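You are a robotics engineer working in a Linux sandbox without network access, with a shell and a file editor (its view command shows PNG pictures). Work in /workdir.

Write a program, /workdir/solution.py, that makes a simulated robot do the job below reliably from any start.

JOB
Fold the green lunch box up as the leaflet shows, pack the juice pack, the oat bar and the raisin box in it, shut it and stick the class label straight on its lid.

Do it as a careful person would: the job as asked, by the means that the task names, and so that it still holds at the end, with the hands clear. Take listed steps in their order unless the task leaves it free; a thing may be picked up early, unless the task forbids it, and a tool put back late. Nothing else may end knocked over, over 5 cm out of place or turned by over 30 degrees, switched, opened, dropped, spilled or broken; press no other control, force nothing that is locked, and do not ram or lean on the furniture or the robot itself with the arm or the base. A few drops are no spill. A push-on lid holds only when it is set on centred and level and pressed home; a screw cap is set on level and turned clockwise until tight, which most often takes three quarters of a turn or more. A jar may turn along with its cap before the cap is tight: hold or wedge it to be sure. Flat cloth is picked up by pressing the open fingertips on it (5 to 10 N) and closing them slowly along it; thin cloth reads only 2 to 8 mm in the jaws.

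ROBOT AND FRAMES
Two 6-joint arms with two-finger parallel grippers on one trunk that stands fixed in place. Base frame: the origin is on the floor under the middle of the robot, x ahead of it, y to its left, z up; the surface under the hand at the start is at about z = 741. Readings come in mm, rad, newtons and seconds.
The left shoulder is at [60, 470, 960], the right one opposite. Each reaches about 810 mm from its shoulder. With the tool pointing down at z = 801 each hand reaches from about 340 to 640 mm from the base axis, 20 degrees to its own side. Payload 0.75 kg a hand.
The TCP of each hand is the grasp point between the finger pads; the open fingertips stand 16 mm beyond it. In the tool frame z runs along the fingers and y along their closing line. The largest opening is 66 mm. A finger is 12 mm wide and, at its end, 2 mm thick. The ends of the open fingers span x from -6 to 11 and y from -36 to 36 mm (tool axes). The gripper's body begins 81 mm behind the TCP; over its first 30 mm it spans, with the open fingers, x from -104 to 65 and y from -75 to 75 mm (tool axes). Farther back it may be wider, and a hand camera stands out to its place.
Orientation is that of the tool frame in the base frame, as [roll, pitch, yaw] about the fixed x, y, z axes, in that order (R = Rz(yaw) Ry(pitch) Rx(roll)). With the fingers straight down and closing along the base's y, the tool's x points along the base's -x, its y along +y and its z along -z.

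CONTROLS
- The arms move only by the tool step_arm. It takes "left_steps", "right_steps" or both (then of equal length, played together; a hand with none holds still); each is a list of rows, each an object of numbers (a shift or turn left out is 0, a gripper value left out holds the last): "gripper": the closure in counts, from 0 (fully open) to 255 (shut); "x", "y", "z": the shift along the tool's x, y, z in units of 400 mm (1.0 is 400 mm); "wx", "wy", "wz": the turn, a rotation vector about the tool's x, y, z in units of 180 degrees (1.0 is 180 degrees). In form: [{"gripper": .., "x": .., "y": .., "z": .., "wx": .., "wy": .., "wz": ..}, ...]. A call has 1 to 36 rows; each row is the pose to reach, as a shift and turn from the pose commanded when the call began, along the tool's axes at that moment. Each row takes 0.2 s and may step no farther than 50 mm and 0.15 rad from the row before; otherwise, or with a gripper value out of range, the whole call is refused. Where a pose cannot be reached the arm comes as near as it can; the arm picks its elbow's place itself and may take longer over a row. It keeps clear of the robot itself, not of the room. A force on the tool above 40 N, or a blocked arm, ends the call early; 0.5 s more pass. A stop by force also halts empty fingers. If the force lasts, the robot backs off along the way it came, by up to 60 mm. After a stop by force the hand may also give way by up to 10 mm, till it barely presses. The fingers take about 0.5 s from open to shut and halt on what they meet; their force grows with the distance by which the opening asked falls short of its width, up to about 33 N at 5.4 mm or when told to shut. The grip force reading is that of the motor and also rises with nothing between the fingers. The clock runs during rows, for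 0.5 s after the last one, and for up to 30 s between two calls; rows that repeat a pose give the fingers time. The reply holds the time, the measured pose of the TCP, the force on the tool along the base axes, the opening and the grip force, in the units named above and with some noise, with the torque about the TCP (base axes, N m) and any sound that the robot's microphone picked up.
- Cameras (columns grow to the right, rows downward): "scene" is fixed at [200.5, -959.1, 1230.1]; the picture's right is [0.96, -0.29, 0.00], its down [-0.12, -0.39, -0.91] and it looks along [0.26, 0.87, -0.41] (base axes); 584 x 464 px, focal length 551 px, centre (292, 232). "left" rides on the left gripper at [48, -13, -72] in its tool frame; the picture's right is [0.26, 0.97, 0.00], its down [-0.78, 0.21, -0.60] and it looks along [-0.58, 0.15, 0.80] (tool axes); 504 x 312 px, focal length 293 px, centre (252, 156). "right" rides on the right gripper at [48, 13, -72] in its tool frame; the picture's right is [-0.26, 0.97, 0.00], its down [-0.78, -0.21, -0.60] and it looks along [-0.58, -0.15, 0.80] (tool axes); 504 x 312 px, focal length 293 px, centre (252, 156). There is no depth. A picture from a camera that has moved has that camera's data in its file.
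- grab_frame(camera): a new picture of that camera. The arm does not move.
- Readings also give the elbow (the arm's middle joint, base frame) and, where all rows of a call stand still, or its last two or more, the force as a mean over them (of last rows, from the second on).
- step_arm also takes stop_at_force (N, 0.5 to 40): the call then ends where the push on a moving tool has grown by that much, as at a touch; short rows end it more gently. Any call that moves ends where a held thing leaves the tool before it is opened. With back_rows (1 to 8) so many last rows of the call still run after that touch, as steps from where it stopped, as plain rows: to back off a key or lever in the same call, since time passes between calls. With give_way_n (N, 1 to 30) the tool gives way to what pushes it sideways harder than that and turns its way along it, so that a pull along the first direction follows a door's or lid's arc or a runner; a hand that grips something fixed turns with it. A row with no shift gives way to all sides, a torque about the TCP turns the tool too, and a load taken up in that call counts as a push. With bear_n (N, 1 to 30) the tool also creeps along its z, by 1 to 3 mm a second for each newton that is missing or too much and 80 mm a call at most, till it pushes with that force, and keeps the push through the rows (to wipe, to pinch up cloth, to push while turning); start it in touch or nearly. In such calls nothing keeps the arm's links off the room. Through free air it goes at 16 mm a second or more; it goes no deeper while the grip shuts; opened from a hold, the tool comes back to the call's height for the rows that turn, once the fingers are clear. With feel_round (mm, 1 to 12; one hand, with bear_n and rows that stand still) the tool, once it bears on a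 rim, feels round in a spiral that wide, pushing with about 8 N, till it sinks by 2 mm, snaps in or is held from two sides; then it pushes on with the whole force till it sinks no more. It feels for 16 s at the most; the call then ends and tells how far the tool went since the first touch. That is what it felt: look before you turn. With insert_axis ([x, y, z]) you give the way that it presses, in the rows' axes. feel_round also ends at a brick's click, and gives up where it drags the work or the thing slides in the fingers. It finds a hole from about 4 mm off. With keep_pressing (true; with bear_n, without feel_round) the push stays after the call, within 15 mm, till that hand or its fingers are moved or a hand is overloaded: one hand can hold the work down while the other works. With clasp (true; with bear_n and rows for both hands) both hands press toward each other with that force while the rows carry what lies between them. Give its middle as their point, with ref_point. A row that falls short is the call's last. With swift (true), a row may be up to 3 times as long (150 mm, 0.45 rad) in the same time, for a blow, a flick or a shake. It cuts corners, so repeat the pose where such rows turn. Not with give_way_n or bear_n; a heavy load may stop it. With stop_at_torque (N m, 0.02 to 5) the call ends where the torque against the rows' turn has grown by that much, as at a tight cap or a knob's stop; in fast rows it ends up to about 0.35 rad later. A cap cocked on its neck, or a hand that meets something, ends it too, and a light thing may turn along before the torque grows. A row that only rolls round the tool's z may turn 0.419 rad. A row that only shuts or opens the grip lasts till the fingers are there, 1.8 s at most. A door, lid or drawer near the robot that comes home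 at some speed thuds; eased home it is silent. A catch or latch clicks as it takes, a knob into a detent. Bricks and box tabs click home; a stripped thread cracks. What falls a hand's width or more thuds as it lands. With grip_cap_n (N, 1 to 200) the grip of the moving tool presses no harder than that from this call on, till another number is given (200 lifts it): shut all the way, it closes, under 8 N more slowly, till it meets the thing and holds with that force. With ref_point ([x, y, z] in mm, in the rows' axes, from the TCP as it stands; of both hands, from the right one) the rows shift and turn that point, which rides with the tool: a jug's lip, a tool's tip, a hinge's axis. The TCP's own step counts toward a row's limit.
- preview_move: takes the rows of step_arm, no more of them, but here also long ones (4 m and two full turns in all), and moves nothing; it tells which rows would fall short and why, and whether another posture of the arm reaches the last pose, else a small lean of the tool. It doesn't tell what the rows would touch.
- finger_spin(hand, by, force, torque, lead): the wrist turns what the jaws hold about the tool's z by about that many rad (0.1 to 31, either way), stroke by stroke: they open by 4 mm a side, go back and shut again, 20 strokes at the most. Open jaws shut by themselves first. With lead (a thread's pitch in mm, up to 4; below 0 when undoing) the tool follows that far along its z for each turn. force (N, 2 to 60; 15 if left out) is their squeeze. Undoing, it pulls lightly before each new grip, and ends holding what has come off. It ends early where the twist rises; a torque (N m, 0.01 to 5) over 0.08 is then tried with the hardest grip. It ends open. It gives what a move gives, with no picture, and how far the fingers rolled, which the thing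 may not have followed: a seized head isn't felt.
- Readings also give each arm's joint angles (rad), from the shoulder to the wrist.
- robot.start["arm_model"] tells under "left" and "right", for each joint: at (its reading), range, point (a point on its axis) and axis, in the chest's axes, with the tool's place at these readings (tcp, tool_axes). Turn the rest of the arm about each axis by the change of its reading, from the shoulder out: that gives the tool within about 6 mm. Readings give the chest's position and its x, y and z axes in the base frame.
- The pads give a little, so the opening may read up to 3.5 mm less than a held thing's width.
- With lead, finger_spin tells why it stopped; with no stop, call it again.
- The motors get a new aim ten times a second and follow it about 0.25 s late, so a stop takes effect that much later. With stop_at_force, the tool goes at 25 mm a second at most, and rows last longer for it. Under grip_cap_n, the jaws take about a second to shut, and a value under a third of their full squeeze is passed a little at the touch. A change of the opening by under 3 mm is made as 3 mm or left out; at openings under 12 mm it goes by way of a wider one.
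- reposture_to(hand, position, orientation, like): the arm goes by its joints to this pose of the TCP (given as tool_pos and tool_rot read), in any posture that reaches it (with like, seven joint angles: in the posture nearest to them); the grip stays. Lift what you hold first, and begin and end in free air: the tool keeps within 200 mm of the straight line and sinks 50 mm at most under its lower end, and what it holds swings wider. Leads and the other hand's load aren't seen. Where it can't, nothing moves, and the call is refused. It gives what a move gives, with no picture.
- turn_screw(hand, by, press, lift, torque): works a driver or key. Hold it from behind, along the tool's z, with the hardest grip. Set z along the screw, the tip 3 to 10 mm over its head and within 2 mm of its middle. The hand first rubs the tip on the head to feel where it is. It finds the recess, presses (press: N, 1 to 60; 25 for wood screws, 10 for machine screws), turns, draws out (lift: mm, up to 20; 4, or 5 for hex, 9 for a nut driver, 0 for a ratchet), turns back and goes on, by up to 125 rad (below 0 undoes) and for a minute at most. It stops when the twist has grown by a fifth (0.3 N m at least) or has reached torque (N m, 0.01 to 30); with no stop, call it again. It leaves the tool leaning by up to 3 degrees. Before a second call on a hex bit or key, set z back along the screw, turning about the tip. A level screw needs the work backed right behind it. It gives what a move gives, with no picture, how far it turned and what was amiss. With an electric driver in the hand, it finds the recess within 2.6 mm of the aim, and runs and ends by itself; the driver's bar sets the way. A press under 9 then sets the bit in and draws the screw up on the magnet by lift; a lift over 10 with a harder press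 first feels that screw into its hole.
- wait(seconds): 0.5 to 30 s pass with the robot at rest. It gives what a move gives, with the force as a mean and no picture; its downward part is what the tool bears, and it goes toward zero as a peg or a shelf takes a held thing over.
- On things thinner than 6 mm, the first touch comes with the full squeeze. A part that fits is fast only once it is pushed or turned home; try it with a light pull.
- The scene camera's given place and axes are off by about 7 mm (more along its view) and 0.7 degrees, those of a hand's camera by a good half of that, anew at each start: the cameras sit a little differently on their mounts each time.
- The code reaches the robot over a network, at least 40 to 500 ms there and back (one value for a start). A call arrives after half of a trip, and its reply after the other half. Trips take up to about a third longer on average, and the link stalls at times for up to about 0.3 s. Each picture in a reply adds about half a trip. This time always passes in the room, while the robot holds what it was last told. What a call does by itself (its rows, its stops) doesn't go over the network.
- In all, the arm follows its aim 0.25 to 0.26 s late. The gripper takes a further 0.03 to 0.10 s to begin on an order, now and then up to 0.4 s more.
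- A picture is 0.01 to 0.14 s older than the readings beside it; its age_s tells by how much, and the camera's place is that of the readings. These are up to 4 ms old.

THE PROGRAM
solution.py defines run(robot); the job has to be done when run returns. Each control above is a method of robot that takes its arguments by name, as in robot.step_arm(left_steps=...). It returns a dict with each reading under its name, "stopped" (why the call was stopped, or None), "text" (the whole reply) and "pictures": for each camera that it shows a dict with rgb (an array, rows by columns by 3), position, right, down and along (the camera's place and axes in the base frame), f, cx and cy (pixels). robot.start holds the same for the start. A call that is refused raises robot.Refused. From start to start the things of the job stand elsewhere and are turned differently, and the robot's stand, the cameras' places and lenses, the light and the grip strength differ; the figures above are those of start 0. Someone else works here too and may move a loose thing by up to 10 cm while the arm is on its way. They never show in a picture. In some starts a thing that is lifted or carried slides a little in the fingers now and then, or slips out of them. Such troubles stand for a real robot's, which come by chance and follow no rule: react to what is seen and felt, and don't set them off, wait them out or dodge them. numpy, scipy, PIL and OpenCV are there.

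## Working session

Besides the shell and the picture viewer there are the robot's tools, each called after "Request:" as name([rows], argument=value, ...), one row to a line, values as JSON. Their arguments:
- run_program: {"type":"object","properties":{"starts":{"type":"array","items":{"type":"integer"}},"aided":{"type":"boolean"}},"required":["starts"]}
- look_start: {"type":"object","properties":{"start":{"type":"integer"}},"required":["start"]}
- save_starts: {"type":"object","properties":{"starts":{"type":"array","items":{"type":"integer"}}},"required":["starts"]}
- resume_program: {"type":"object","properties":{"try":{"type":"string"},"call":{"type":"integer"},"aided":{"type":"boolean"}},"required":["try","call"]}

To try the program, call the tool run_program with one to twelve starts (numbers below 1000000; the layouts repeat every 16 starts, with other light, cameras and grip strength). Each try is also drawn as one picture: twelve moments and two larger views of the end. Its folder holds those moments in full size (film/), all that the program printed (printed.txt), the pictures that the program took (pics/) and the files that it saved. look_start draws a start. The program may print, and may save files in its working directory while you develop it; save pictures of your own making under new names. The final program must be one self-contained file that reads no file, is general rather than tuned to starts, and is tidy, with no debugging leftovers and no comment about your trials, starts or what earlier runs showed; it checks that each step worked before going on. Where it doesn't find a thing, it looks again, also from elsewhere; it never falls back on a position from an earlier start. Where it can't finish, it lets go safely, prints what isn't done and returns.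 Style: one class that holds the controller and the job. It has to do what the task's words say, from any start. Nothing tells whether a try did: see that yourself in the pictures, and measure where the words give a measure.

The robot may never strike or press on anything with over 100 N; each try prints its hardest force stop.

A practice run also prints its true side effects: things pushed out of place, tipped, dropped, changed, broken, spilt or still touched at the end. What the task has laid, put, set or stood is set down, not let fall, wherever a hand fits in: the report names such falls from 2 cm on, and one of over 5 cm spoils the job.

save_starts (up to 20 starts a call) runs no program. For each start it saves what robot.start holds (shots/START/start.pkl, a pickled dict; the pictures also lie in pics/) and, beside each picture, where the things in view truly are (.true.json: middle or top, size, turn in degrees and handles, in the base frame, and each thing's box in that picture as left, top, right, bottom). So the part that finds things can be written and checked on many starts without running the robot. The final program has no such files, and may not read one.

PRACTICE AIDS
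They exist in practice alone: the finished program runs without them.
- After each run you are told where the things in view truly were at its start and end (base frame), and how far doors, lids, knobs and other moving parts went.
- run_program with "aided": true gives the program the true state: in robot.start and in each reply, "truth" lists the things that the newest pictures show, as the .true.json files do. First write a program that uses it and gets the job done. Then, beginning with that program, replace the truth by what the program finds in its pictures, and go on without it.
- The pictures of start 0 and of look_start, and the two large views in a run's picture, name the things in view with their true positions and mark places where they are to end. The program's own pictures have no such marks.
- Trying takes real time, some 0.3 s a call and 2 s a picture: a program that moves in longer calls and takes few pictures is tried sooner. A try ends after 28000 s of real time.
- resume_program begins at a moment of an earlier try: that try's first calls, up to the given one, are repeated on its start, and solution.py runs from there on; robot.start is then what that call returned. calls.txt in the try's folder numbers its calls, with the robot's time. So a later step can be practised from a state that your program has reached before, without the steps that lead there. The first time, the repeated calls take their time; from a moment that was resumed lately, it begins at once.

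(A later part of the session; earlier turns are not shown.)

```bash
cd /workdir && for d in runs/00[2-7]* runs/01[1-5]* runs/02[3-6]* runs/06*; do echo "$(basename $d) $(stat -c %y $d/solution.py | cut -c12-19) $(tail -1 $d/calls.txt | cut -c1-20) pics $(ls $d/pics | wc -l) first $(ls $d/film | head -1)"; done; python dev/lay.py > /tmp/lay.txt
```

```text
002_start11 00:17:34 23 19.5 s grab_frame pics 28 first 00_0s.png
003_start11 00:21:33 119 177.6 s step_arm pics 120 first 00_0s.png
004_start11 00:30:28 46 52.1 s grab_frame pics 26 first 00_0s.png
005_start11 00:33:23 145 212.1 s step_arm pics 6 first 00_0s.png
005_start8 00:33:23 145 251.0 s step_arm pics 6 first 00_0s.png
006_start11 00:39:13 33 37.7 s grab_frame pics 30 first 00_0s.png
007_start11 00:45:21 18 20.1 s grab_frame pics 22 first 00_0s.png
011_start11 00:50:50 27 45.0 s grab_frame pics 34 first 00_0s.png
012_start11 00:54:48 42 42.5 s grab_frame pics 48 first 00_0s.png
013_start11 00:59:26 296 308.3 s step_arm pics 6 first 00_0s.png
013_start14 00:59:26 296 303.6 s step_arm pics 6 first 00_0s.png
014_start11 01:05:27 24 32.2 s grab_frame pics 20 first 00_0s.png
015_start11 01:07:45 42 39.4 s step_arm pics 40 first 00_0s.png
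023_start11 01:30:07 88 134.4 s step_arm pics 20 first 00_72s.png
024_start11 01:44:27 3 2.2 s grab_frame pics 8 first 00_0s.png
024_start12 01:44:27 3 2.3 s grab_frame pics 8 first 00_0s.png
025_start12 01:45:29 23 51.7 s step_arm pics 26 first 00_0s.png
026_start12 01:47:37 65 115.8 s step_arm pics 26 first 00_0s.png
060_start12 04:38:07 265 524.9 s grab_fra pics 62 first 00_386s.png
061_start12 04:42:16 282 548.8 s grab_fra pics 84 first 00_407s.png
062_start12 04:46:37 339 704.0 s step_arm pics 46 first 00_407s.png
063_start12 04:57:03 233 451.1 s step_arm pics 26 first 00_403s.png
064_start12 04:59:35 331 705.0 s step_arm pics 36 first 00_546s.png
065_start12 05:05:06 317 686.6 s grab_fra pics 28 first 00_612s.png
```

View /tmp/m.png

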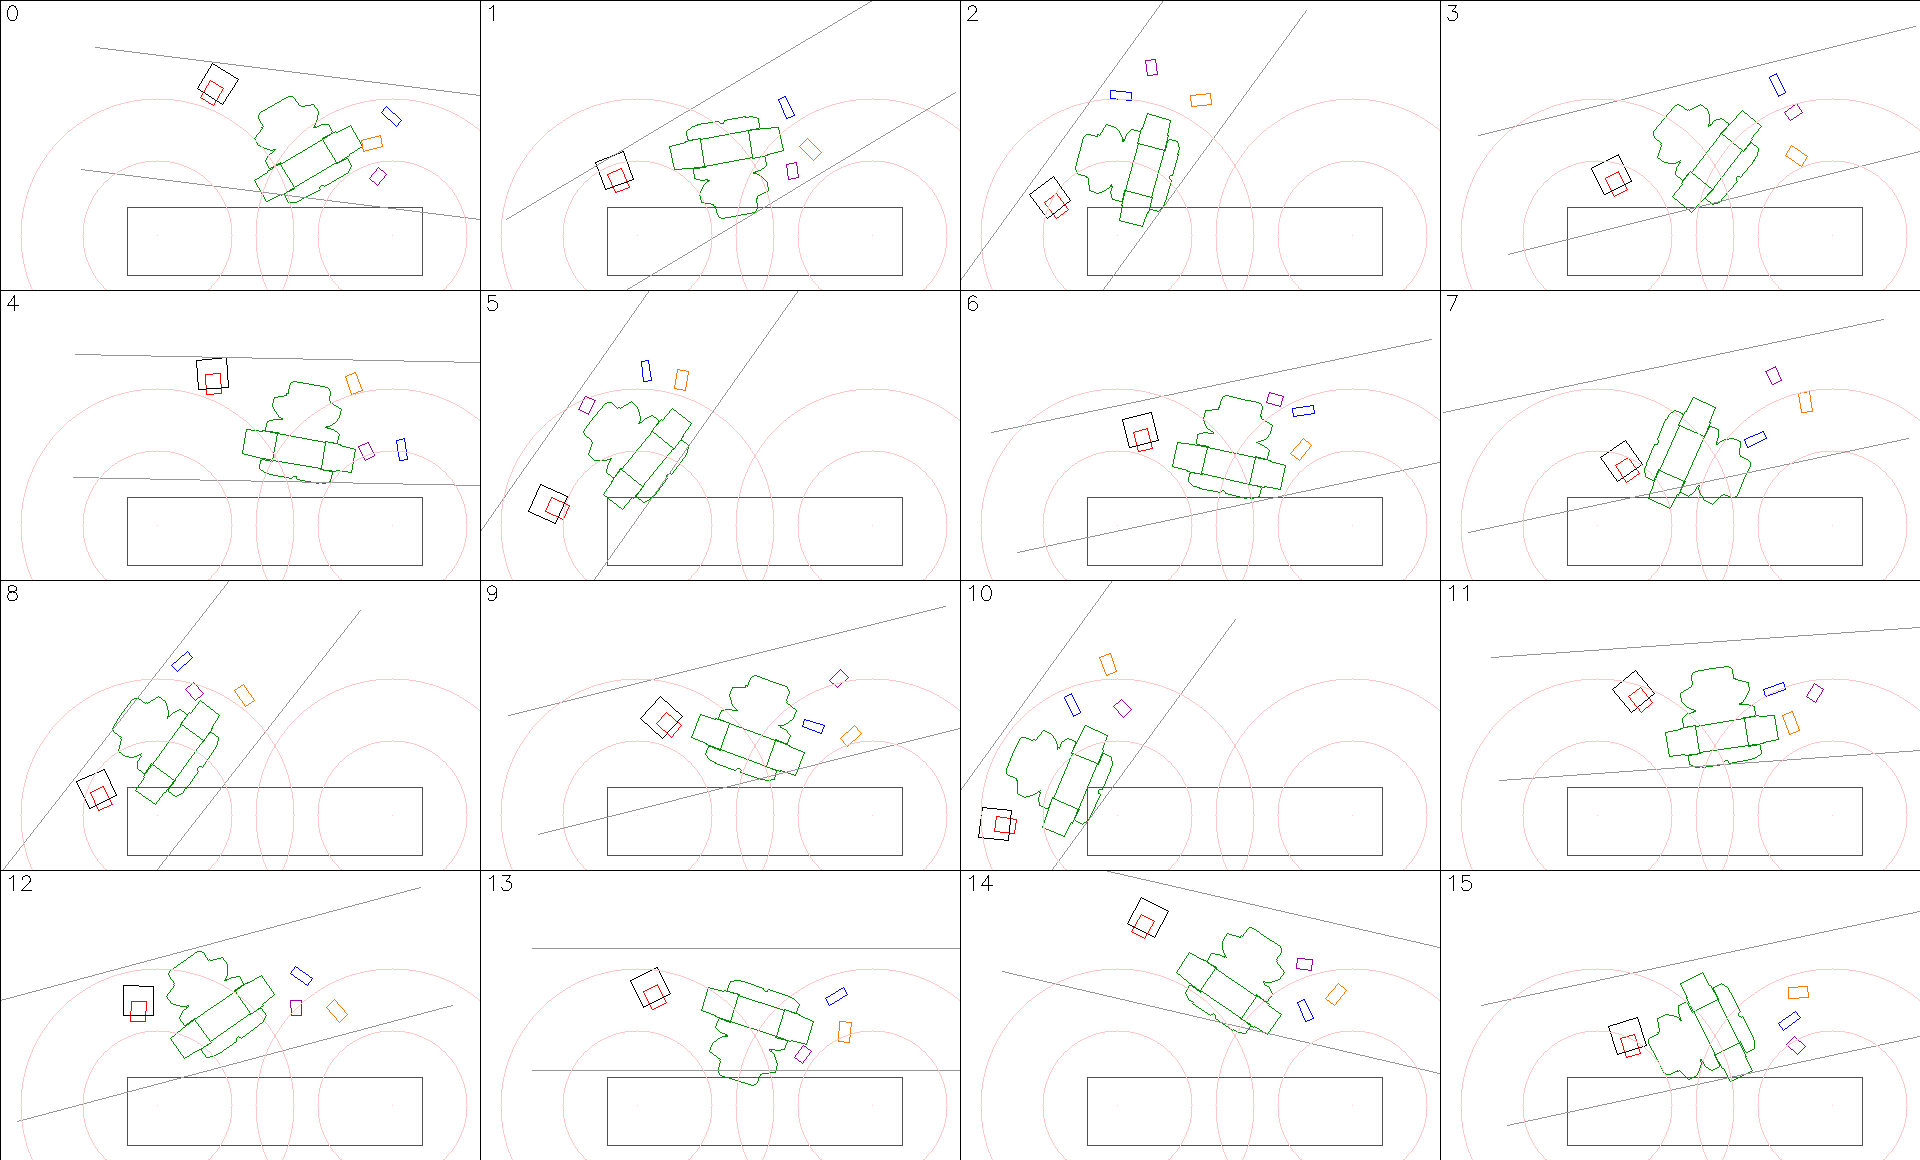

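```bash
cd /workdir && cp -r dev/src dev/src_v1 && python - <<'E'
import sys; sys.path.insert(0,'dev')
from ed import *
sub('00','from functools import partial\n','from collections import namedtuple\n')
sub('00','from scipy.optimize import least_squares\n','from scipy.ndimage import distance_transform_edt\nfrom scipy.optimize import least_squares\nfrom scipy.sparse import csgraph, csr_matrix\n')
sub('00','''    cloud = np.vstack([points] + cloud)
    kept = np.unique(np.round(cloud / (0.7 * spacing)), axis=0, return_index=True)[1]
    return SimpleNamespace(corners=points, planes=np.unique(hull.equations.round(3), axis=0), cloud=cloud[kept])
''','''    return SimpleNamespace(corners=points, planes=np.unique(hull.equations.round(3), axis=0),
                           cloud=thinned(np.vstack([points] + cloud), 0.7 * spacing))
''')
sub('00','def solid(','''def thinned(points, spacing):
    return points[np.unique(np.round(points / spacing) @ (1e8, 1e4, 1), return_index=True)[1]]


def solid(''')
sub('00','''def apply(pose, points):
    return points @ pose[:3, :3].T + pose[:3, 3]
''','''def apply(pose, points):
    return points @ pose[:3, :3].T + pose[:3, 3]


def standing(places, height):
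    """The level poses at places (x, y, yaw)."""
    poses = np.tile(shift(height * Z), (len(places), 1, 1))
    poses[:, :2, 0], poses[:, :2, 1], poses[:, :2, 3] = polar(1, places[:, 2]).T, polar(1, places[:, 2] + 90).T, places[:, :2]
    return poses
''')
sub('00','''

class Setback(''','''
# A stroke of one hand. plan(**variant) gives its legs, each a list of (pose, opening) waypoints, and act(legs, **variant)
# runs them. The hand may meet the moving panels and the things it is touching; the points in support must lie on the table.
Stroke = namedtuple('Stroke', 'name plan act variants moving touching support', defaults=((), (), (ORIGIN,)))


class Setback(''')
sub('00',"        self.adrift = set()\n","        self.adrift = set()\n        self.clicks = 0\n        self.done = set()\n")
sub('10','''        self.reply = self.robot.reposture_to(
            hand=hand, position=pose[:3, 3].tolist(), like=np.insert(q * JOINT_SIGN[hand], 2, 0).tolist(),
            orientation=Rotation.from_matrix(pose[:3, :3]).as_euler('xyz').tolist())
''','''        self.note(self.robot.reposture_to(
            hand=hand, position=pose[:3, 3].tolist(), like=np.insert(q * JOINT_SIGN[hand], 2, 0).tolist(),
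            orientation=Rotation.from_matrix(pose[:3, :3]).as_euler('xyz').tolist()))
''')
sub('10',"self.reply = self.robot.step_arm(**{hand + '_steps': rows}, **options)","self.note(self.robot.step_arm(**{hand + '_steps': rows}, **options))")
sub('10',"    def reposture(","""    def note(self, reply):
        self.reply = reply
        self.clicks += sum(line.count('click') for line in reply['text'].splitlines() if line.startswith('heard'))

    def reposture(""")
sub('10',"    def settle(",'''    def insist(self, waypoints, **how):
        """A move in which card may slide out from between the fingers."""
        for waypoint in waypoints:
            for _ in range(6):
                with contextlib.suppress(Slipped):
                    self.move([waypoint], **how)
                    break

    def settle(''')
sub('20','''    def arm_bodies(self, hand, q, opening=None):
        """The lens, the gripper and the arm, and with an opening the fingers too."""
        _, upper, _, rolled, _, tool = self.links(hand, q)
        bodies = [(body, tool) for body in [self.lens[hand]] + self.gripper] + [(self.forearm, rolled), (self.upper_arm, upper)]
        if opening is not None:
            bodies += [(body, tool @ shift(side * opening / 2 * Y)) for side, body in self.fingers.items()]
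        return bodies
''','''    def hand_bodies(self, hand, tool):
        return [(body, tool) for body in [self.lens[hand]] + self.gripper]

    def finger_bodies(self, tool, opening):
        return [(body, tool @ shift(side * opening / 2 * Y)) for side, body in self.fingers.items()]

    def arm_bodies(self, hand, q, opening=None):
        """The lens, the gripper and the arm, and with an opening the fingers too."""
        _, upper, _, rolled, _, tool = self.links(hand, q)
        bodies = self.hand_bodies(hand, tool) + [(self.forearm, rolled), (self.upper_arm, upper)]
        return bodies if opening is None else bodies + self.finger_bodies(tool, opening)
''')
drop('choose','begin','elbow_room','make_way')
put('40','''
    def choose(self, stroke, margin=0.0):
        """The stroke with a hand, a first posture and a variant that make it; None if there are none."""
        panels = self.cloud(self.box_bodies(without=stroke.moving) or [(self.plate, np.eye(4))])
        options = []
        for rank, variant in enumerate(stroke.variants):
            poses, openings = self.course(stroke.plan(**variant))
            for hand, bend in itertools.product(self.workers, (1, -1)):
                qs = self.inverse(hand, poses, bend)
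                room = self.joint_room(qs)
                if room > margin:
                    cost = 0.2 * rank / len(stroke.variants) - min(room, 0.25) + 0.01 * norm(qs[0] - self.posture(hand))
                    options.append((cost, hand, qs, openings, variant))
        for _, hand, qs, openings, variant in sorted(options, key=lambda option: option[0]):
            if self.stroke_is_clear(hand, qs, openings, self.obstacles(hand, stroke.touching, PARKED), panels):
                return (stroke, hand, qs[0], variant) if self.overlap(self.footing()[None], stroke.support)[0] > -10 else None
        return None

    def perform(self, *strokes, may_shift=True):
        """Makes the first of the strokes that is within reach, once the hand has seen that the box is still there."""
        for _ in range(10):
            choice = next(filter(None, map(self.choose, strokes)), None)
            if choice is None:
                if not may_shift:
                    break
                self.make_way(strokes)
                continue
            stroke, hand, q, variant = choice
            planned, opening = stroke.plan(**variant)['enter'][0]
            self.travel(hand, q, opening)
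            self.loosen(1.0, 0.5)
            if not self.observe([self.snap(hand)], scales=(2.5, 1, 1)):
                self.review()
                continue
            legs = stroke.plan(**variant)
            if norm(legs['enter'][0][0][:3, 3] - planned[:3, 3]) < 15:
                return stroke.act(legs, **variant)
        raise Setback(f'the hand cannot get there to {strokes[0].name}')

    def overlap(self, footings, points):
        """For each footing, how far these points of the box frame lie within the table's edge."""
        return ((inv(self.table) @ footings)[:, 0] @ np.insert(points, 3, 1, axis=1).T).min(1)

    def room_map(self, without=()):
        """Gives a function that tells for many moves of some points roughly how far they keep from the things."""
        corner, free = vec(-400, -800, self.state[TABLE] - 4), np.ones((180, 250, 40), bool)

        def cells(moves, points):
            moved = np.float32(moves[:, :3] / 8) @ np.float32(np.insert(points, 3, 1, axis=1).T)
            return tuple(np.clip(np.int32(moved[:, i] - corner[i] / 8), 0, size - 1) for i, size in enumerate(free.shape))

        stand = [(self.pedestal, shift(shoulder)) for shoulder in SHOULDER.values()]
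        free[cells(np.eye(4)[None], self.cloud(self.room_bodies(without) + stand))] = False
        distance = 8 * distance_transform_edt(free)
        return lambda moves, points: distance[cells(moves, points)].min(1)

    def scope(self, stroke, moves, distance):
        """For each way to make a stroke: after which moves of the box it has how much joint room, and its first postures."""
        panels = self.cloud(self.box_bodies(without=stroke.moving) or [(self.plate, shift(-1000 * Z))])
        supported = self.overlap(moves @ self.footing(), stroke.support) > 0
        for variant, hand in itertools.product(stroke.variants, self.workers):
            poses, openings = self.course(stroke.plan(**variant))
            bodies = [body for pose in poses for body in self.hand_bodies(hand, pose)]
            if self.gap(bodies, panels, 1) < 1 or self.cloud(bodies)[:, 2].min() < self.state[TABLE] + 1:
                continue
            bodies += [body for waypoint in zip(poses, openings) for body in self.finger_bodies(*waypoint)]
            swept = thinned(self.cloud(bodies), 22)
            for bend in (1, -1):
                first = self.inverse(hand, moves @ poses[0], bend)
                room = self.joint_room(first[:, None]) * supported
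                for some in (poses[::6], poses):
                    room[room > 0] = self.joint_room(self.inverse(hand, moves[room > 0, None] @ np.array(some), bend)[:, :, None]).min(1)
                room[room > 0] = self.joint_room(self.inverse(hand, moves[room > 0, None] @ np.array(poses), bend))
                room[room > 0] *= distance(moves[room > 0], swept) > 20
                yield room, first

    def make_way(self, strokes):
        """Slides the box toward the nearest place where one of the strokes can be made, as far as one grip goes."""
        state, distance = self.state, self.room_map()
        cells = corners(range(29), range(29), range(36 if self.handles() else 1))
        places = state[PLACE] + (cells - (14, 14, 0)) * (20, 20, 10)
        moves = standing(places, state[TABLE]) @ inv(self.footing())
        leeway = np.minimum(distance(moves, thinned(self.cloud(self.box_bodies()), 18)),
                            self.overlap(moves @ self.footing(), self.panels['floor'].body.corners) + 8)
        here = (cells == (14, 14, 0)).all(1)
        free = leeway >= min(leeway[here][0], 15)
        cells, places, moves, here, cramp = cells[free], places[free], moves[free], here[free], np.maximum(40 - leeway[free], 0)
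        a, b = cKDTree(cells, boxsize=(99, 99, 36)).query_pairs(1.8, output_type='ndarray').T
        effort = norm(wrap(cells[a] - cells[b], 36), axis=1) * (10 + cramp[a] + cramp[b])
        count, links = len(cells), [np.zeros((0, 3))]
        for layer, (room, first) in enumerate(self.scope(self.sliding(places[here]), moves, distance), 1):
            held = np.flatnonzero(room > 0.03)
            followed = (np.minimum(room[a], room[b]) > 0.03) & (np.abs(first[a] - first[b]).max(1) < 0.5)
            links += [np.c_[a + layer * count, b + layer * count, effort][followed], np.c_[held, held + layer * count, 200 - 100 * room[held]]]
        size, (*ends, weights) = count * len(links), np.vstack(links).T
        cost, previous = csgraph.dijkstra(csr_matrix((weights, np.int32(ends)), (size, size)), False, here.argmax(), True)
        rooms = np.array([np.max([np.zeros(count)] + [room for room, _ in self.scope(stroke, moves, distance)], 0) for stroke in strokes])
        cost = np.where((rooms.max(0) > 0.05) & ~here, cost[:count] + 5 * cramp - 1500 * np.minimum(rooms, 0.25).sum(0), np.inf)
        for _ in range(25):
            path = [cost.argmin()]
            if np.isinf(cost[path[0]]):
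                break
            self.state = self.placed(places[path[0]])
            possible = any(self.choose(stroke, 0.04) for stroke in strokes)
            self.state = state
            cost[np.abs(cells - cells[path[0]]).max(1) <= 1] = np.inf
            while previous[path[0]] >= 0:
                path.insert(0, previous[path[0]])
            slide = self.sliding(places[[node % count for node in itertools.takewhile(lambda node: node >= count, path[1:])]])
            if possible and self.choose(slide):
                return self.perform(slide, may_shift=False)
        raise Setback(f'there is no room to {strokes[0].name}')

    def expect(self, angles, spread=40, slide=12):
        """Looks how near some creases have come to the angles that a stroke should have left them at."""
        self.state = self.bent(angles)
        self.review([([name], 0, angle + spread) for name, angle in angles.items()], slide)
''')
sub('40','''                for some in (poses[::6], poses):
                    room[room > 0] = self.joint_room(self.inverse(hand, moves[room > 0, None] @ np.array(some), bend)[:, :, None]).min(1)
''','''                for pose in poses[::5]:
                    room[room > 0] = self.joint_room(self.inverse(hand, moves[room > 0, None] @ pose, bend))
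''')
s=open(F('60')).read()
keep={n:find(n,s).group(0) for n in ('across','carried_by','spring_back','holds_card','grip_legs','pose_of')}
open(F('60'),'w').write('    # ---- Folding ----\n\n'+''.join(keep[n] for n in ('across','carried_by','pose_of','spring_back','grip_legs'))+'''    def lead(self, legs):
        """Runs the legs of a grip on a panel's faces. False if the fingers missed the card."""
        self.move(legs['enter'], stride=12)
        self.move(legs['grip'], stride=8, dwell=2)
        if not 1.0 < self.width() < 5.0:
            self.move(legs['enter'][::-1], stride=15)
            return False
        self.move(legs['lead'])
        self.move(legs['leave'])
        return True

    def bending(self, name, plan, variants, moving=None, **more):
        """The stroke that takes a panel so far over that it springs back to where it is wanted."""
        def act(legs, peak, **_):
            self.expect({name: self.spring_back(peak) if self.lead(legs) else self.angle(name)})
        return Stroke(f'fold the {name}', plan, act, variants, moving or self.carried_by(name), **more)

    def handles(self):
        """The angles at which the front wall can serve as a handle."""
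        return (self.angle('front'),) if self.angle('front') > 50 else (90, 60) if self.angle('front') > 16 else ()

    def sliding(self, places):
        """Slides the box along places, by its front wall or, while it is flat, under the fingertips."""
        footings = standing(places, self.state[TABLE])

        def by_wall(angle, x, lean, flip):
            poses = [self.pose_of('front', {'front': a}) for a in spread(max(self.angle('front'), 39), angle, 6)]
            poses += list(footings @ inv(self.footing()) @ poses[-1])
            return self.grip_legs('front', (x, -112.7), lean - 90, flip, poses, depth=24)

        def lead(legs, **_):
            if self.lead(legs):
                self.state = self.placed(places[-1])
            self.expect({'front': max(self.angle('front'), 45)})

        def by_floor(flip):
            poses = footings @ frame(vec(0, 45, CARD), -Z, flip * X)
            return dict(enter=[self.at_tip(shift(height * Z) @ poses[0], OPEN) for height in (80, 8, 1)],
                        lead=[self.at_tip(pose, OPEN) for pose in poses], leave=[self.at_tip(shift(90 * Z) @ poses[-1], OPEN)])

        def drag(legs, **_):
            self.move(legs['enter'], stride=15)
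            self.move(legs['lead'][:1], push=8, dwell=1)
            self.move(legs['lead'], stride=15, push=8)
            self.move(legs['leave'])
            self.state = self.placed(places[-1])
            self.review(slide=20)

        if self.handles():
            variants = choices(angle=self.handles(), x=(28, -28), lean=(0, 25, -25), flip=(1, -1))
            return Stroke('slide the box', by_wall, lead, variants, self.panels)
        return Stroke('drag the blank', by_floor, drag, choices(flip=(1, -1)), self.panels)

    def pinching(self, name, alongs):
        """Bends a flat panel up: one finger pins the card behind the crease, the other lifts the edge."""
        dips = (2.4, 2.0, 2.8, 1.5, 2.4, 3.3, 1.0, 2.0)
        dip = dips[self.tries[f'lift the {name}'] % len(dips)]

        def plan(tilt, **place):
            at = self.across(name, base=self.footing(), **place)
            length, angle = self.panels[name].length, max(self.angle(name), 0)
            slant = min(angle + dip, 16)
            lean = 90 + angle - slant
            heel = vec(-4.6, CARD / 2)
            span = length * (cos(slant) - 0.06 * sin(slant)) - heel[0]
            wide = min(span + 4, OPEN)
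            return dict(enter=[at(heel + polar(height, lean), lean, wide, INNER) for height in (75, 6 + length * sin(slant))],
                        touch=[at(heel + polar(1, lean), lean, wide, INNER)],
                        press=[at(heel, lean, wide, INNER)],
                        lift=[at(heel, a, span - 4.2 - 3.3 * ((a - lean + 15) // 22), INNER)
                              for a in (lean, lean, *spread(lean, 90 + tilt, 7.6))],
                        leave=[at(heel + (0, 3), 85 + tilt, span - 4, INNER), at(heel + (0, 6), 110, wide, INNER),
                               at(heel + (15, 0) + polar(80, 110), 110, OPEN, INNER)])

        def act(legs, **_):
            push = 22 if self.angle(name) < 5 else 16
            self.move(legs['enter'], stride=15)
            self.settle(legs['enter'][-1], 1.2)
            with contextlib.suppress(Setback):
                self.move(legs['touch'], stride=4)
                self.move(legs['press'], dwell=2, push=push)
                self.move(legs['lift'], swing=8, push=0.7 * push)
            self.move(legs['leave'])
            self.expect({name: 20}, 30, slide=6)

        return Stroke(f'lift the {name}', plan, act, choices(tilt=(50, 40), along=alongs, pitch=(0, 12, -12), flip=(1, -1)), self.carried_by(name))

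    def raising_front(self):
        def plan(peak, x, lean, flip):
            angles = through([max(self.angle('front'), 38)], [peak], [peak], [self.spring_back(peak) + 4])
            return self.grip_legs('front', (x, -112.7), lean - 90, flip, [self.pose_of('front', {'front': a}) for a, in angles])

        if self.angle('front') < 19:
            return self.pinching('front', (40, -40))
        return self.bending('front', plan, choices(peak=(148, 143), x=(35, -35), lean=(0, 15, -15), flip=(1, -1)))

    def raising_back(self, side):
        """The back wall has no free edge, so it is led by an ear."""
        x, ear = SIDES[side], f'{side} back ear'

        def plan(peak, lean, flip):
            start = max(self.angle('back') + 3, 18)
            keys = (start, max(self.angle(ear), 64 - 1.2 * start)), (90, 5), *[(peak, -12)] * 3, (self.spring_back(peak) + 4, 5)
            poses = [self.pose_of(ear, {'back': a, ear: e}) for a, e in through(*keys)]
            return self.grip_legs(ear, (133 * x, 102), 90 - x * lean, flip, poses, depth=22)

        if self.angle(ear) + self.angle('back') < 27:
            return self.pinching(ear, (-78 * x,))
        return self.bending('back', plan, choices(peak=(145, 142), lean=(35, 42), flip=(1, -1)))

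    def turning_ear(self, name):
        """While the ear is turned, the far end of its wall is pressed on the table, so that the box does not turn along."""
        wall = self.panels[name].parent
        x, y = self.panels[name].out[0], self.panels[wall].out[1]

        def plan(peak, lean, flip):
            footing = self.footing()
            keys = (self.angle(name), 0), (90, 3), *[(peak, 6)] * 2, (90, 3), (self.spring_back(peak) + 3, 0)
            poses = [footing @ turn(-x * Y, heel, 100 * x * X) @ inv(footing) @ self.pose_of(name, {name: angle})
                     for angle, heel in through(*keys)]
            edge = np.interp(lean, (0, 40), (131, 145)) * x, np.interp(lean, (0, 40), (103.5, 95.5)) * y
            return self.grip_legs(name, edge, y * (90 - x * lean), flip, poses, depth=20)

        peaks, leans = ((148,), (10, 25, -5)) if wall == 'front' else ((130, 125), (45, 43, 48))
        return self.bending(name, plan, choices(peak=peaks, lean=leans, flip=(1, -1)))

    def heeling(self, side):
        """Heels the tray over on the crease of a side wall, by the front ear, so that the table bends the crease."""
        x, outer, ear = SIDES[side], self.panels[f'{side} outer'], f'{side} front ear'

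        def plan(peak, lean, flip):
            footing, now = self.footing(), (self.angle('front'), self.angle(ear))
            keys = (*now, 0, 0), (90, 90, 0, 0), (90, 90, 12, 2), (90, 90, peak, 2), (90, 90, peak, 2), (90, 90, 0, 0), (*now, 0, 0)
            poses = [shift(-sink * Z) @ footing @ turn(-outer.axis, heel, outer.pivot) @ inv(footing) @ self.pose_of(ear, {'front': wall, ear: e})
                     for wall, e, heel, sink in through(*keys)]
            return self.grip_legs(ear, (125 * x, -107), -90 - x * lean, flip, poses, depth=32)

        return self.bending(f'{side} outer', plan, choices(peak=(53,), lean=(0, -10), flip=(1, -1)), self.panels, support=[170 * x * X])

    def creasing(self, side):
        """Takes a side wall so deep that the fingers span its two upper creases, and bends the lowest one alone."""
        name = f'{side} outer'

        def plan(peak, **place):
            at, angle, rest = self.across(name, **place), self.angle(name), self.spring_back(peak) + 2
            lean = max(angle + 3, 28)

            def under(depth, gap):
                return at(polar(123, angle) - polar(depth, lean) - polar(gap, lean + 90), lean, OPEN, OUTER)

            def holding(angle, opening=0, radius=45):
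                return at(polar(radius, angle), angle, opening)

            return dict(enter=[under(-45, 8), under(-8, 14), under(78, np.clip(angle - 15, 5, 14))],
                        grip=[holding(lean + 7, 6), holding(lean + 7)],
                        lead=[holding(a) for a, in through([lean + 7], [peak], [peak], [rest])],
                        leave=[holding(rest, 14), holding(rest, 36), holding(rest, 36, 135), holding(rest, OPEN, 175)])

        x = SIDES[side]
        return self.bending(name, plan, choices(peak=(94,), along=(6 * x,), pitch=(0, 10 * x), flip=(1, -1)))

    def rolling(self, side):
        """Curls a side wall up by its edge, pushes it down inside with one fingertip, and squeezes and leans it into its slots."""
        names = [f'{side} {part}' for part in ('outer', 'top', 'inner')]
        x, inner = SIDES[side], names[-1]

        def plan(pitch, flip):
            keys = through((66, 4, 4, 0), (88, 17, 15, 0), (85, 38, 17, 0), (85, 56, 24, 25), (85, 60, 35, 100))
            legs = self.grip_legs(inner, (221 * x, 0), 90 - x * (90 + pitch), flip,
                                  [self.pose_of(inner, dict(zip(names, key))) for key in keys], keys[:, 3], depth=22)
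            del legs['leave']
            at = self.across(names[0], 0, flip, x * pitch, self.footing())
            low = self.across(names[0], 6 * x, flip, x * (pitch + 4), self.footing())

            def pushing(slope, out, lean, opening=None):
                tip = vec(-3, 62.5) + polar(out, 180 + slope)
                return at(tip, lean, opening or 4 - tip[0], INNER)

            return dict(legs, swap=[pushing(0, 38, 78, 5), pushing(2, 38, 104, 5), pushing(7, 38, 104, OPEN), pushing(12, 38, 78, OPEN)],
                        push=[pushing(22, 42, 84), pushing(38, 44, 90), pushing(55, 45, 90)],
                        squeeze=[at(vec(-3.4, 18), 90, 0)],
                        regrip=[low(vec(-4, 16), 90, opening) for opening in (14, 0)],
                        lean=[(low(vec(-8, 16), 90 + lean, 8 + 40 * sin(lean), INNER)[0], 0) for lean in np.arange(4, 37, 3.5)],
                        leave=[low(vec(4, height), 90, OPEN, OUTER) for height in (22, 110)])

        def act(legs, **_):
            clicks = self.clicks
            self.move(legs['enter'], stride=12)
            self.move(legs['grip'], stride=8, dwell=2)
            held = sum(opening == 0 for _, opening in legs['lead'])
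            self.move(legs['lead'][:held])
            self.insist(legs['lead'][held:][::-3][::-1], swing=4)
            self.insist(legs['swap'] + legs['push'], stride=6)
            self.insist(legs['squeeze'], stride=8, dwell=3)
            for _ in range(40):
                if self.width() > 10:
                    self.note(self.robot.wait(seconds=5))
            if 6 < self.width() < 10:
                self.insist(legs['regrip'], dwell=2)
                self.insist(legs['regrip'][-1:], dwell=3, push=20)
                for i, (pose, _) in enumerate(legs['lean']):
                    latched = self.clicks >= clicks + 2
                    self.insist([(pose, 0)], swing=0.1, push=21 + 1.2 * i)
                    if latched:
                        break
                self.insist([(pose, self.width() + 20)], dwell=3)
            self.insist(legs['leave'])
            if self.clicks >= clicks + 2:
                self.done.add(side)
                self.state = self.bent({name: 89 for name in names + ['front', 'back', f'{side} front ear', f'{side} back ear']})
            self.review([(['front'], 60, 92), (['back'], 60, 92)], slide=15)

        return Stroke(f'lock the {side} wall', plan, act, choices(pitch=(22, 26), flip=(x, -x)), names)

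    def tray_strokes(self):
        """The strokes that can come next in folding the tray."""
        if self.angle('front') < 50 and self.angle('back') < 40:
            return [self.raising_front()]
        if self.angle('back') < 40:
            return [self.raising_back(side) for side in SIDES if self.angle(f'{side} back ear') > max(self.angle(f'{s} back ear') for s in SIDES) - 10]
        strokes = []
        for side in SIDES:
            ears = [name for name in (f'{side} front ear', f'{side} back ear') if self.angle(name) < 52]
            if ears:
                strokes += map(self.turning_ear, ears)
            elif self.angle(f'{side} outer') < 33:
                strokes.append(self.heeling(side) if self.angle(f'{side} outer') < 15 else self.creasing(side))
        return strokes or [self.rolling(side) for side in SIDES if side not in self.done]

''')
sub('00','from collections import namedtuple','from collections import Counter, namedtuple')
sub('00',"        self.done = set()\n","        self.done = set()\n        self.tries = Counter()\n")
sub('40','''                return stroke.act(legs, **variant)''','''                self.tries[stroke.name] += 1
                return stroke.act(legs, **variant)''')
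h=open('dev/harness.py').read()
a=h.index('    def slide(s'); b=h.index('    def why(s')
h=h[:a]+'''    def perform(s,*strokes,**k):
        def spy(st):
            def act(legs,**v):
                d=s.state[:3]-SHOULDER[s.hand]
                print('DO',s.robot.n,'t%.0f'%s.reply['t'],st.name,st.plan.__qualname__.split('.')[1],s.hand[0],*['%.0f'%x if isinstance(x,float) else x for x in v.values()],'@%.0f %.0f %.0f'%(*s.state[:2],wrap(s.state[YAW])),'r%.0f/%.0f'%(norm(d[:2]),wrap(s.state[YAW]-bearing(d))))
                if MOCK: MOCK.doing=st.name
                return st.act(legs,**v)
            return st._replace(act=act)
        return super().perform(*map(spy,strokes),**k)
'''+h[b:]
h=h.replace("def why(s,make,variants,moving=(),hand='left',chart=True):\n","def why(s,st,hand='left',chart=True):\n        make,variants,moving=st.plan,st.variants,st.moving\n").replace("'memory')","'memory','clicks','done','tries')")
open('dev/harness.py','w').write(h)
m=open('dev/mock.py').read()
m=m.replace("s.L[h+'_gripper_width']=max(s.min_w,","s.L['text']='heard: click' if s.doing.startswith('lock') else 't:'; s.L[h+'_gripper_width']=max(8 if s.doing.startswith('lock') else s.min_w,").replace("min_w=2.2","min_w=2.2; doing=''").replace("('obs','  mv')","('obs','  mv','  !')")
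open('dev/mock.py','w').write(m)
E
cat > /tmp/t.py <<'E'
def layout(j):
    C=np.array([(346,-134,-60),(406,114,100),(318,360,-15),(354,-8,-39),(355,-97,-100),(324,430,-39),(297,25,-102),(347,133,156),(309,389,-36),(340,28,-110),(195,639,-23),(377,-28,-81),(413,209,-55),(417,-10,72),(506,25,-124),(372,-6,27)])
    b=j.robot.truth['green lunch box']; return int(norm(np.c_[C[:,:2]-b['centre'][:2],3*wrap(C[:,2]-b['yaw'])],axis=1).argmin())
def start(j):
    i=layout(j); j.true_things(); j.wake(); j.find_blank(); j.true_table(i)
    for h in HANDS: j.park(h)
    j.find_blank(); j.true_things(); j.workers=[h for h in HANDS if norm((j.state[:3]-SHOULDER[h])[:2])<720]
    for h in j.workers: j.calibrate(h); j.park(h)
    j.true_table(i)
def st(j,tag,*names):
    j.snap('scene'); T=j.robot.truth; b=T['green lunch box']
    print(tag,j.robot.n,'w%.1f'%j.width(),'box',apply(inv(j.footing()),vec(*b['centre']))[:2].round(),round(wrap(b['yaw']-j.state[YAW])),b['tilt'],*['%s=%.1f'%(abbr(n),T[TN[n]]['now']) for n in TN if any(k in n for k in names)],(np.array(j.reply[j.hand+'_contact_force'])@j.footing()[:3,:3]).round())
E
cat /tmp/t.py - > /tmp/a.py <<'E'
def test(j):
    j.cheat=True; start(j)
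    for _ in range(30):
        S=j.tray_strokes()
        if not S: break
        j.perform(*S)
E
python dev/build.py < /tmp/a.py && time python dev/mock.py 12 10
```

```text
START 12 cpu 6 pics 100
DO 26 t40 lift the front pinching l 50 40 0 1 @407 171 -53 r458/-12
DO 39 t51 fold the front raising_front l 143 35 -15 1 @407 171 -53 r458/-12
DO 47 t64 lift the left back ear pinching l 40 78 0 1 @407 171 -53 r458/-12
DO 60 t71 lift the left back ear pinching l 40 78 0 1 @407 171 -53 r458/-12
DO 73 t78 lift the left back ear pinching l 40 78 0 1 @407 171 -53 r458/-12
DO 86 t85 lift the left back ear pinching l 40 78 0 1 @407 171 -53 r458/-12
DO 99 t92 lift the left back ear pinching l 40 78 0 1 @407 171 -53 r458/-12
DO 112 t99 lift the left back ear pinching l 40 78 0 1 @407 171 -53 r458/-12
DO 125 t106 lift the left back ear pinching l 40 78 0 1 @407 171 -53 r458/-12
DO 138 t113 lift the left back ear pinching l 40 78 0 1 @407 171 -53 r458/-12
DO 151 t120 lift the left back ear pinching l 40 78 0 1 @407 171 -53 r458/-12
DO 164 t127 lift the left back ear pinching l 40 78 0 1 @407 171 -53 r458/-12
DO 177 t134 lift the left back ear pinching l 40 78 0 1 @407 171 -53 r458/-12
DO 190 t141 lift the left back ear pinching l 40 78 0 1 @407 171 -53 r458/-12
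DO 203 t148 lift the left back ear pinching l 40 78 0 1 @407 171 -53 r458/-12
DO 216 t155 lift the left back ear pinching l 40 78 0 1 @407 171 -53 r458/-12
DO 229 t162 lift the left back ear pinching l 40 78 0 1 @407 171 -53 r458/-12
DO 242 t169 lift the left back ear pinching l 40 78 0 1 @407 171 -53 r458/-12
DO 255 t176 lift the left back ear pinching l 40 78 0 1 @407 171 -53 r458/-12
DO 268 t183 lift the left back ear pinching l 40 78 0 1 @407 171 -53 r458/-12
DO 281 t190 lift the left back ear pinching l 40 78 0 1 @407 171 -53 r458/-12
DO 294 t197 lift the left back ear pinching l 40 78 0 1 @407 171 -53 r458/-12
DO 307 t204 lift the left back ear pinching l 40 78 0 1 @407 171 -53 r458/-12
DO 320 t211 lift the left back ear pinching l 40 78 0 1 @407 171 -53 r458/-12
DO 333 t218 lift the left back ear pinching l 40 78 0 1 @407 171 -53 r458/-12
DO 346 t225 lift the left back ear pinching l 40 78 0 1 @407 171 -53 r458/-12
DO 359 t232 lift the left back ear pinching l 40 78 0 1 @407 171 -53 r458/-12
DO 372 t239 lift the left back ear pinching l 40 78 0 1 @407 171 -53 r458/-12
DO 385 t246 lift the left back ear pinching l 40 78 0 1 @407 171 -53 r458/-12
DO 398 t253 lift the left back ear pinching l 40 78 0 1 @407 171 -53 r458/-12
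== MARK end 409 t 259.2 cpu 6

START 10 cpu 5 pics 16
DO 26 t44 drag the blank sliding l -1 @212 642 -23 r230/-72
DO 34 t50 lift the front pinching l 50 -40 -12 1 @252 622 -23 r245/-61
test:1383 perform:1334 perform:870 make_way:957 Setback('there is no room to fold the front')
== MARK end 41 t 56.2 cpu 12

real	0m11.760s
user	0m11.197s
sys	0m0.804s
```

```bash
cd /workdir && python - <<'E'
import sys; sys.path.insert(0,'dev')
from ed import *
sub('60',"self.expect({name: 20}, 30, slide=6)","self.expect({name: 28}, 25, slide=6)")
m=open('dev/mock.py').read()
m=m.replace("if not hasattr(s,'got') and not G['CKPT']","if not s.tries and not G['CKPT']")
open('dev/mock.py','w').write(m)
E
cat > dev/mall.sh <<'E'
#!/bin/bash
# all layouts on the mock; summary only
cd /workdir; rm -f /tmp/mo_*.txt
printf '%s\n' ${@:-$(seq 0 15)} | xargs -P2 -I{} sh -c 'OMP_NUM_THREADS=1 OPENBLAS_NUM_THREADS=1 python dev/mock.py {} > /tmp/mo_{}.txt 2>&1'
for i in ${@:-$(seq 0 15)}; do f=/tmp/mo_$i.txt; echo "$(head -1 $f) strokes $(grep -c ^DO $f) slides $(grep -c sliding $f) $(grep 'MARK end' $f | cut -d' ' -f5,6) $(grep -Eo '[A-Za-z]*(Setback|Error)\(.*' $f | tail -1)"; done
E
chmod +x dev/mall.sh; sed -i "s#os.makedirs('/tmp/mock',exist_ok=True); os.chdir('/tmp/mock')#D='/tmp/mock'+sys.argv[1]; os.makedirs(D,exist_ok=True); os.chdir(D)#" dev/mock.py
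python dev/build.py < /tmp/a.py && time dev/mall.sh; cut -c1-100 /tmp/mo_12.txt
```

```text
START 0 cpu 1 pics 6 strokes 0 slides 0 t 23.4 Setback('there is no place to look from')
START 1 cpu 2 pics 14 strokes 0 slides 0 t 53.2 Setback('there is no place to look from')
START 2 cpu 23 pics 52 strokes 14 slides 2 t 228.4 Setback('there is no room to lock the left wall')
START 3 cpu 33 pics 69 strokes 17 slides 5 t 319.2 Setback('there is no room to lock the left wall')
START 4 cpu 1 pics 5 strokes 0 slides 0 t 14.4 Setback('there is no place to look from')
START 5 cpu 23 pics 55 strokes 15 slides 3 t 249.0 Setback('there is no room to lock the left wall')
START 6 cpu 9 pics 24 strokes 2 slides 1 t 87.6 Setback('there is no room to fold the front')
START 7 cpu 6 pics 27 strokes 3 slides 0 t 96.2 Setback('there is no room to fold the back')
START 8 cpu 24 pics 55 strokes 15 slides 3 t 241.8 Setback('there is no room to lock the left wall')
START 9 cpu 7 pics 21 strokes 1 slides 0 t 83.2 Setback('there is no room to fold the front')
START 10 cpu 6 pics 16 strokes 2 slides 1 t 57.0 Setback('there is no room to fold the front')
START 11 cpu 6 pics 21 strokes 1 slides 0 t 81.2 Setback('there is no room to fold the front')
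START 12 cpu 17 pics 55 strokes 15 slides 3 t 240.0 Setback('there is no room to lock the left wall')
START 13 cpu 8 pics 21 strokes 1 slides 0 t 84.0 Setback('there is no room to fold the front')
START 14 cpu 3 pics 17 strokes 0 slides 0 t 66.2 Setback('there is no place to look from')
START 15 cpu 33 pics 72 strokes 18 slides 6 t 325.0 Setback('there is no room to lock the left wall')
START 12 cpu 17 pics 55
DO 25 t38 lift the front pinching l 50 40 0 1 @413 209 -55 r439/-19
DO 38 t49 fold the front raising_front l 143 35 0 1 @413 209 -55 r439/-19
DO 46 t62 lift the left back ear pinching l 50 78 0 1 @413 209 -55 r439/-19
DO 59 t72 slide the box sliding l 76 -28 0 1 @413 209 -55 r439/-19
DO 67 t83 fold the back raising_back l 145 42 -1 @473 169 -5 r511/31
DO 76 t103 fold the left front ear turning_ear l 148 10 1 @473 169 -5 r511/31
DO 85 t120 fold the left back ear turning_ear l 130 45 -1 @473 169 -5 r511/31
DO 93 t135 fold the left outer heeling l 53 0 1 @473 169 -5 r511/31
DO 101 t147 slide the box sliding l 76 -28 0 1 @473 169 -5 r511/31
DO 109 t161 fold the right front ear turning_ear l 148 10 -1 @353 169 85 r420/131
DO 118 t177 fold the right back ear turning_ear l 130 45 -1 @353 169 85 r420/131
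DO 126 t189 fold the right outer heeling l 53 0 -1 @353 169 85 r420/131
DO 134 t202 slide the box sliding l 76 -28 0 1 @353 169 85 r420/131
DO 142 t214 fold the left outer creasing l 94 -6 0 1 @293 449 85 r234/90
DO 150 t230 fold the right outer creasing l 94 6 0 -1 @293 449 85 r234/90
test:1383 perform:1334 perform:870 make_way:957 Setback('there is no room to lock the left wall')
== MARK end 156 t 240.0 cpu 17

real	1m59.670s
user	3m7.800s
sys	0m17.067s
```

```bash
cd /workdir && cat /tmp/t.py - > /tmp/b.py <<'E'
def test(j):
    j.cheat=True; start(j)
    try:
      for _ in range(30):
        S=j.tray_strokes()
        if not S: break
        j.perform(*S)
    except Setback:
        j.why(S[0]); j.why(j.sliding(j.state[PLACE][None]))
E
python dev/build.py < /tmp/b.py && python dev/mock.py 12 | tail -n +17 & sleep 2; cd /workdir; python dev/mock.py 11 > /tmp/x; wait; cat /tmp/x
```

```text
22 -1 {'front': -6}
22 1 {'front': -5}
26 -1 {'front': -10}
26 1 {'front': -10}
    -180     -90      0        90   now r 234 yaw 90
    -180     -90      0        90   now r 234 yaw 90
260 ####################################
310 ####################################
360 ####################################
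410 ####################################
460 ###########################+########
510 #########################.....######
560 #######################+.......+####
610 #####################+...........+##
660 ###################+...............+
== MARK end 156 t 240.0 cpu 17

START 11 cpu 8 pics 21
DO 43 t75 lift the front pinching l 40 40 12 1 @377 -28 -81 r590/-23
148 35 15 1 {'table': 0}
148 35 15 -1 {'table': 0}
148 35 -15 1 {'table': 0}
148 -35 15 1 {'table': 0}
148 35 -15 -1 {'table': 0}
148 -35 15 -1 {'table': 0}
148 -35 -15 1 {'table': 0}
148 -35 -15 -1 {'table': 0}
    -180     -90      0        90   now r 590 yaw -23
260 ########+++#############+++++++#####
310 #########+#############+.......+####
360 #########+############+.........+###
410 ######+++++++#######++...........++#
460 ####++.......++#####+.............+#
510 ###++.........++###+...............+
560 +#+.............+#+.................
    -180     -90      0        90   now r 590 yaw -23
260 #########+##########################
310 #########################++.++######
360 #######################+.......+####
410 ######################+.........+###
460 #####################+...........+##
510 ####################+.............+#
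560 ###################+...............+
610 +#################+.................
660 .+###############+..................
== MARK end 54 t 81.2 cpu 8
```

```bash
cd /workdir && python - <<'E'
import sys; sys.path.insert(0,'dev')
from ed import *
drop('handles','sliding')
put('40','''
    def scope(self, stroke, moves, distance, only=None):
        """For each way to make a stroke (or only one leg): its joint room and first posture after each move of the box."""
        panels = self.cloud(self.box_bodies(without=stroke.moving))
        supported = self.overlap(moves @ self.footing(), stroke.support) > 0
        for variant, hand in itertools.product(stroke.variants, self.workers):
            poses, openings = self.course({name: leg for name, leg in stroke.plan(**variant).items() if only in (None, name)})
            bodies = [body for pose in poses for body in self.hand_bodies(hand, pose)]
            clear = min(self.gap(bodies, panels, 2), self.cloud(bodies)[:, 2].min() - self.state[TABLE]) > 1
            bodies += [body for waypoint in zip(poses, openings) for body in self.finger_bodies(*waypoint)]
            swept = thinned(self.cloud(bodies), 22)
            for bend in (1, -1):
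                first = self.inverse(hand, moves @ poses[0], bend)
                room = self.joint_room(first[:, None]) * supported * clear
                for some in poses[::5] + [np.array(poses)]:
                    room[room > 0] = self.joint_room(self.inverse(hand, moves[room > 0, None] @ some, bend))
                room[room > 0] *= distance(moves[room > 0], swept) > 18
                yield room, first

    def slide_graph(self, cells, moves, cramp, distance):
        """The efforts of sliding the box between cells: one layer of nodes for the box let go, and one for each grip on it."""
        pairs = cKDTree(cells, boxsize=(99, 99, 36)).query_pairs(1.8, output_type='ndarray')
        a, b = np.vstack([pairs, pairs[:, ::-1]]).T
        effort = norm(wrap(cells[a] - cells[b], 36), axis=1) * (10 + cramp[a] + cramp[b])
        layers, links = [None], []
        for way in (self.sliding, self.dragging):
            stroke = way(self.state[PLACE][None])
            for (start, _), (room, posture) in zip(self.scope(stroke, moves, distance), self.scope(stroke, moves, distance, 'leave')):
                taken, held, base = np.flatnonzero(start > 0.03), np.flatnonzero(room > 0.03), len(layers) * len(cells)
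                follows = (np.minimum(room[a], room[b]) > 0.03) & (np.abs(posture[a] - posture[b]).max(1) < 0.5)
                follows &= (cells[a, 2] == cells[b, 2]) | (way == self.sliding)
                links += [np.c_[a + base, b + base, effort][follows], np.c_[taken, taken + base, 400 - 200 * start[taken]],
                          np.c_[held + base, held, np.ones(len(held))]]
                layers.append(way)
        *ends, efforts = np.vstack(links).T
        return csr_matrix((efforts, np.int32(ends)), [len(layers) * len(cells)] * 2), layers

    def make_way(self, strokes):
        """Slides the box toward the nearest place where one of the strokes can be made, as far as one grip goes."""
        state, distance = self.state, self.room_map()
        cells = corners(range(29), range(29), range(36))
        places = state[PLACE] + (cells - (14, 14, 0)) * (20, 20, 10)
        moves = standing(places, state[TABLE]) @ inv(self.footing())
        leeway = np.minimum(distance(moves, thinned(self.cloud(self.box_bodies()), 18)),
                            self.overlap(moves @ self.footing(), self.panels['floor'].body.corners) + 8)
        here = (cells == (14, 14, 0)).all(1)
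        free = leeway >= min(leeway[here][0], 15)
        cells, places, moves, here, cramp = cells[free], places[free], moves[free], here[free], np.maximum(40 - leeway[free], 0)
        graph, layers = self.slide_graph(cells, moves, cramp, distance)
        count, (cost, previous) = len(cells), csgraph.dijkstra(graph, True, here.argmax(), True)
        rooms = np.array([np.max([room for room, _ in self.scope(stroke, moves, distance)], 0) for stroke in strokes]).clip(0, 0.25)
        cost = np.where((rooms.max(0) > 0.05) & ~here, cost[:count] + 5 * cramp - 1500 * rooms.sum(0), np.inf)
        for _ in range(25):
            path = [cost.argmin()]
            if np.isinf(cost[path[0]]):
                break
            self.state = self.placed(places[path[0]])
            possible = any(self.choose(stroke, 0.04) for stroke in strokes)
            self.state = state
            cost[np.abs(cells - cells[path[0]]).max(1) <= 1] = np.inf
            while previous[path[0]] >= 0:
                path.insert(0, previous[path[0]])
            held = np.array(list(itertools.takewhile(lambda node: node >= count, path[1:])))
            slide = layers[held[0] // count](places[held % count])
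            if possible and self.choose(slide):
                return self.perform(slide, may_shift=False)
        raise Setback(f'there is no room to {strokes[0].name}')
''')
sub('40',"self.cloud(self.box_bodies(without=stroke.moving) or [(self.plate, np.eye(4))])","self.cloud(self.box_bodies(without=stroke.moving))")
sub('20',"return np.vstack([apply(pose, body.cloud) for body, pose in bodies])","return np.vstack([np.zeros((0, 3))] + [apply(pose, body.cloud) for body, pose in bodies])")
sub('60','    def pinching(','''    def sliding(self, places):
        """Slides the box along places by its front wall."""
        now = self.angle('front')

        def plan(angle, x, lean, flip):
            poses = [self.pose_of('front', {'front': a}) for a in spread(max(now, 39), angle, 6)]
            poses += list(standing(places, self.state[TABLE]) @ inv(self.footing()) @ poses[-1])
            return self.grip_legs('front', (x, -112.7), lean - 90, flip, poses, depth=24)

        def act(legs, **_):
            if self.lead(legs):
                self.state = self.placed(places[-1])
            self.expect({'front': max(now, 45)})

        angles = (now,) if now > 50 else (90, 60) if now > 16 else ()
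        return Stroke('slide the box', plan, act, choices(angle=angles, x=(28, -28), lean=(0, 25, -25), flip=(1, -1)), self.panels)

    def dragging(self, places):
        """Drags the box along places under the fingertips; it cannot be turned that way."""
        def plan(y, flip):
            poses = standing(places, self.state[TABLE]) @ frame(vec(0, y, CARD), -Z, flip * X)
            return dict(enter=[self.at_tip(shift(height * Z) @ poses[0], OPEN) for height in (80, 8, 1)],
                        lead=[self.at_tip(pose, OPEN) for pose in poses],
                        leave=[self.at_tip(shift(height * Z) @ poses[-1], OPEN) for height in (5, 90)])

        def act(legs, **_):
            self.move(legs['enter'], stride=15)
            self.move(legs['lead'][:1], push=10, dwell=1)
            self.move(legs['lead'], stride=15, push=10)
            self.move(legs['leave'])
            self.state = self.placed(places[-1])
            self.review(slide=20)

        return Stroke('drag the box', plan, act, choices(y=(30, 0), flip=(1, -1)))

    def pinching(''')
sub('60',"choices(pitch=(22, 26), flip=(x, -x)), names)","choices(pitch=(22, 26), flip=(x, -x)), names + ['front'])")
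sub('50','''            view = self.look(apply(self.footing(), vec(*spot, 0)), toward, distance, hand=hand, roll=roll)
            self.observe([view], scales=(8, 5, 2.5, 1, 1))''','''            with contextlib.suppress(Setback):
                view = self.look(apply(self.footing(), vec(*spot, 0)), toward, distance, hand=hand, roll=roll)
                self.observe([view], scales=(8, 5, 2.5, 1, 1))''')
E
cat /tmp/t.py - > /tmp/b.py <<'E'
def test(j):
    start(j); j.state=j.bent({'front':78,'back':70,'left front ear':75,'left back ear':70,'left outer':46})
    S=j.rolling('left')
    for v in S.variants[:2]:
      for n,leg in S.plan(**v).items():
        for p in ('front','lid','left wing','flap'):
          g=[round(j.gap(j.hand_bodies('left',w[0])+j.finger_bodies(*w),apply(j.panel_poses()[p],j.panels[p].body.cloud))) for w in leg]
          if min(g)<8: print(v,n,p,g)
E
python dev/build.py < /tmp/b.py && python dev/mock.py 12; python dev/build.py < /tmp/a.py && time dev/mall.sh
```

```text
START 12 cpu 2 pics 10
{'pitch': 22, 'flip': -1} regrip front [2, 3]
{'pitch': 22, 'flip': -1} lean front [2, 2, 1, 1, 0, -1, -3, -4, -6, -8]
{'pitch': 22, 'flip': -1} leave front [4, 30]
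{'pitch': 22, 'flip': 1} lean front [8, 6, 5, 5, 4, 1, 0, -2, -6, -7]
== MARK end 23 t 35.6 cpu 2

START 0 cpu 49 pics 79 strokes 21 slides 6 t 395.0 
START 1 cpu 61 pics 80 strokes 21 slides 6 t 379.4 
START 2 cpu 26 pics 58 strokes 16 slides 2 t 291.8 
START 3 cpu 36 pics 75 strokes 19 slides 5 t 387.2 
START 4 cpu 15 pics 23 strokes 2 slides 0 t 86.0 Setback('there is no room to fold the front')
START 5 cpu 31 pics 64 strokes 18 slides 4 t 320.8 
START 6 cpu 11 pics 24 strokes 2 slides 0 t 87.6 Setback('there is no room to fold the front')
START 7 cpu 6 pics 27 strokes 3 slides 0 t 96.2 Setback('there is no room to fold the back')
START 8 cpu 29 pics 61 strokes 17 slides 3 t 307.0 
START 9 cpu 7 pics 21 strokes 1 slides 0 t 83.2 Setback('there is no room to fold the front')
START 10 cpu 21 pics 67 strokes 19 slides 3 t 325.4 
START 11 cpu 6 pics 21 strokes 1 slides 0 t 81.2 Setback('there is no room to fold the front')
START 12 cpu 24 pics 67 strokes 19 slides 5 t 322.0 
START 13 cpu 34 pics 75 strokes 19 slides 4 t 367.4 
START 14 cpu 4 pics 17 strokes 0 slides 0 t 71.4 Setback('there is no room to lift the front')
START 15 cpu 30 pics 75 strokes 19 slides 5 t 373.0 
real	3m29.861s
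user	6m3.891s
sys	0m25.449s
```

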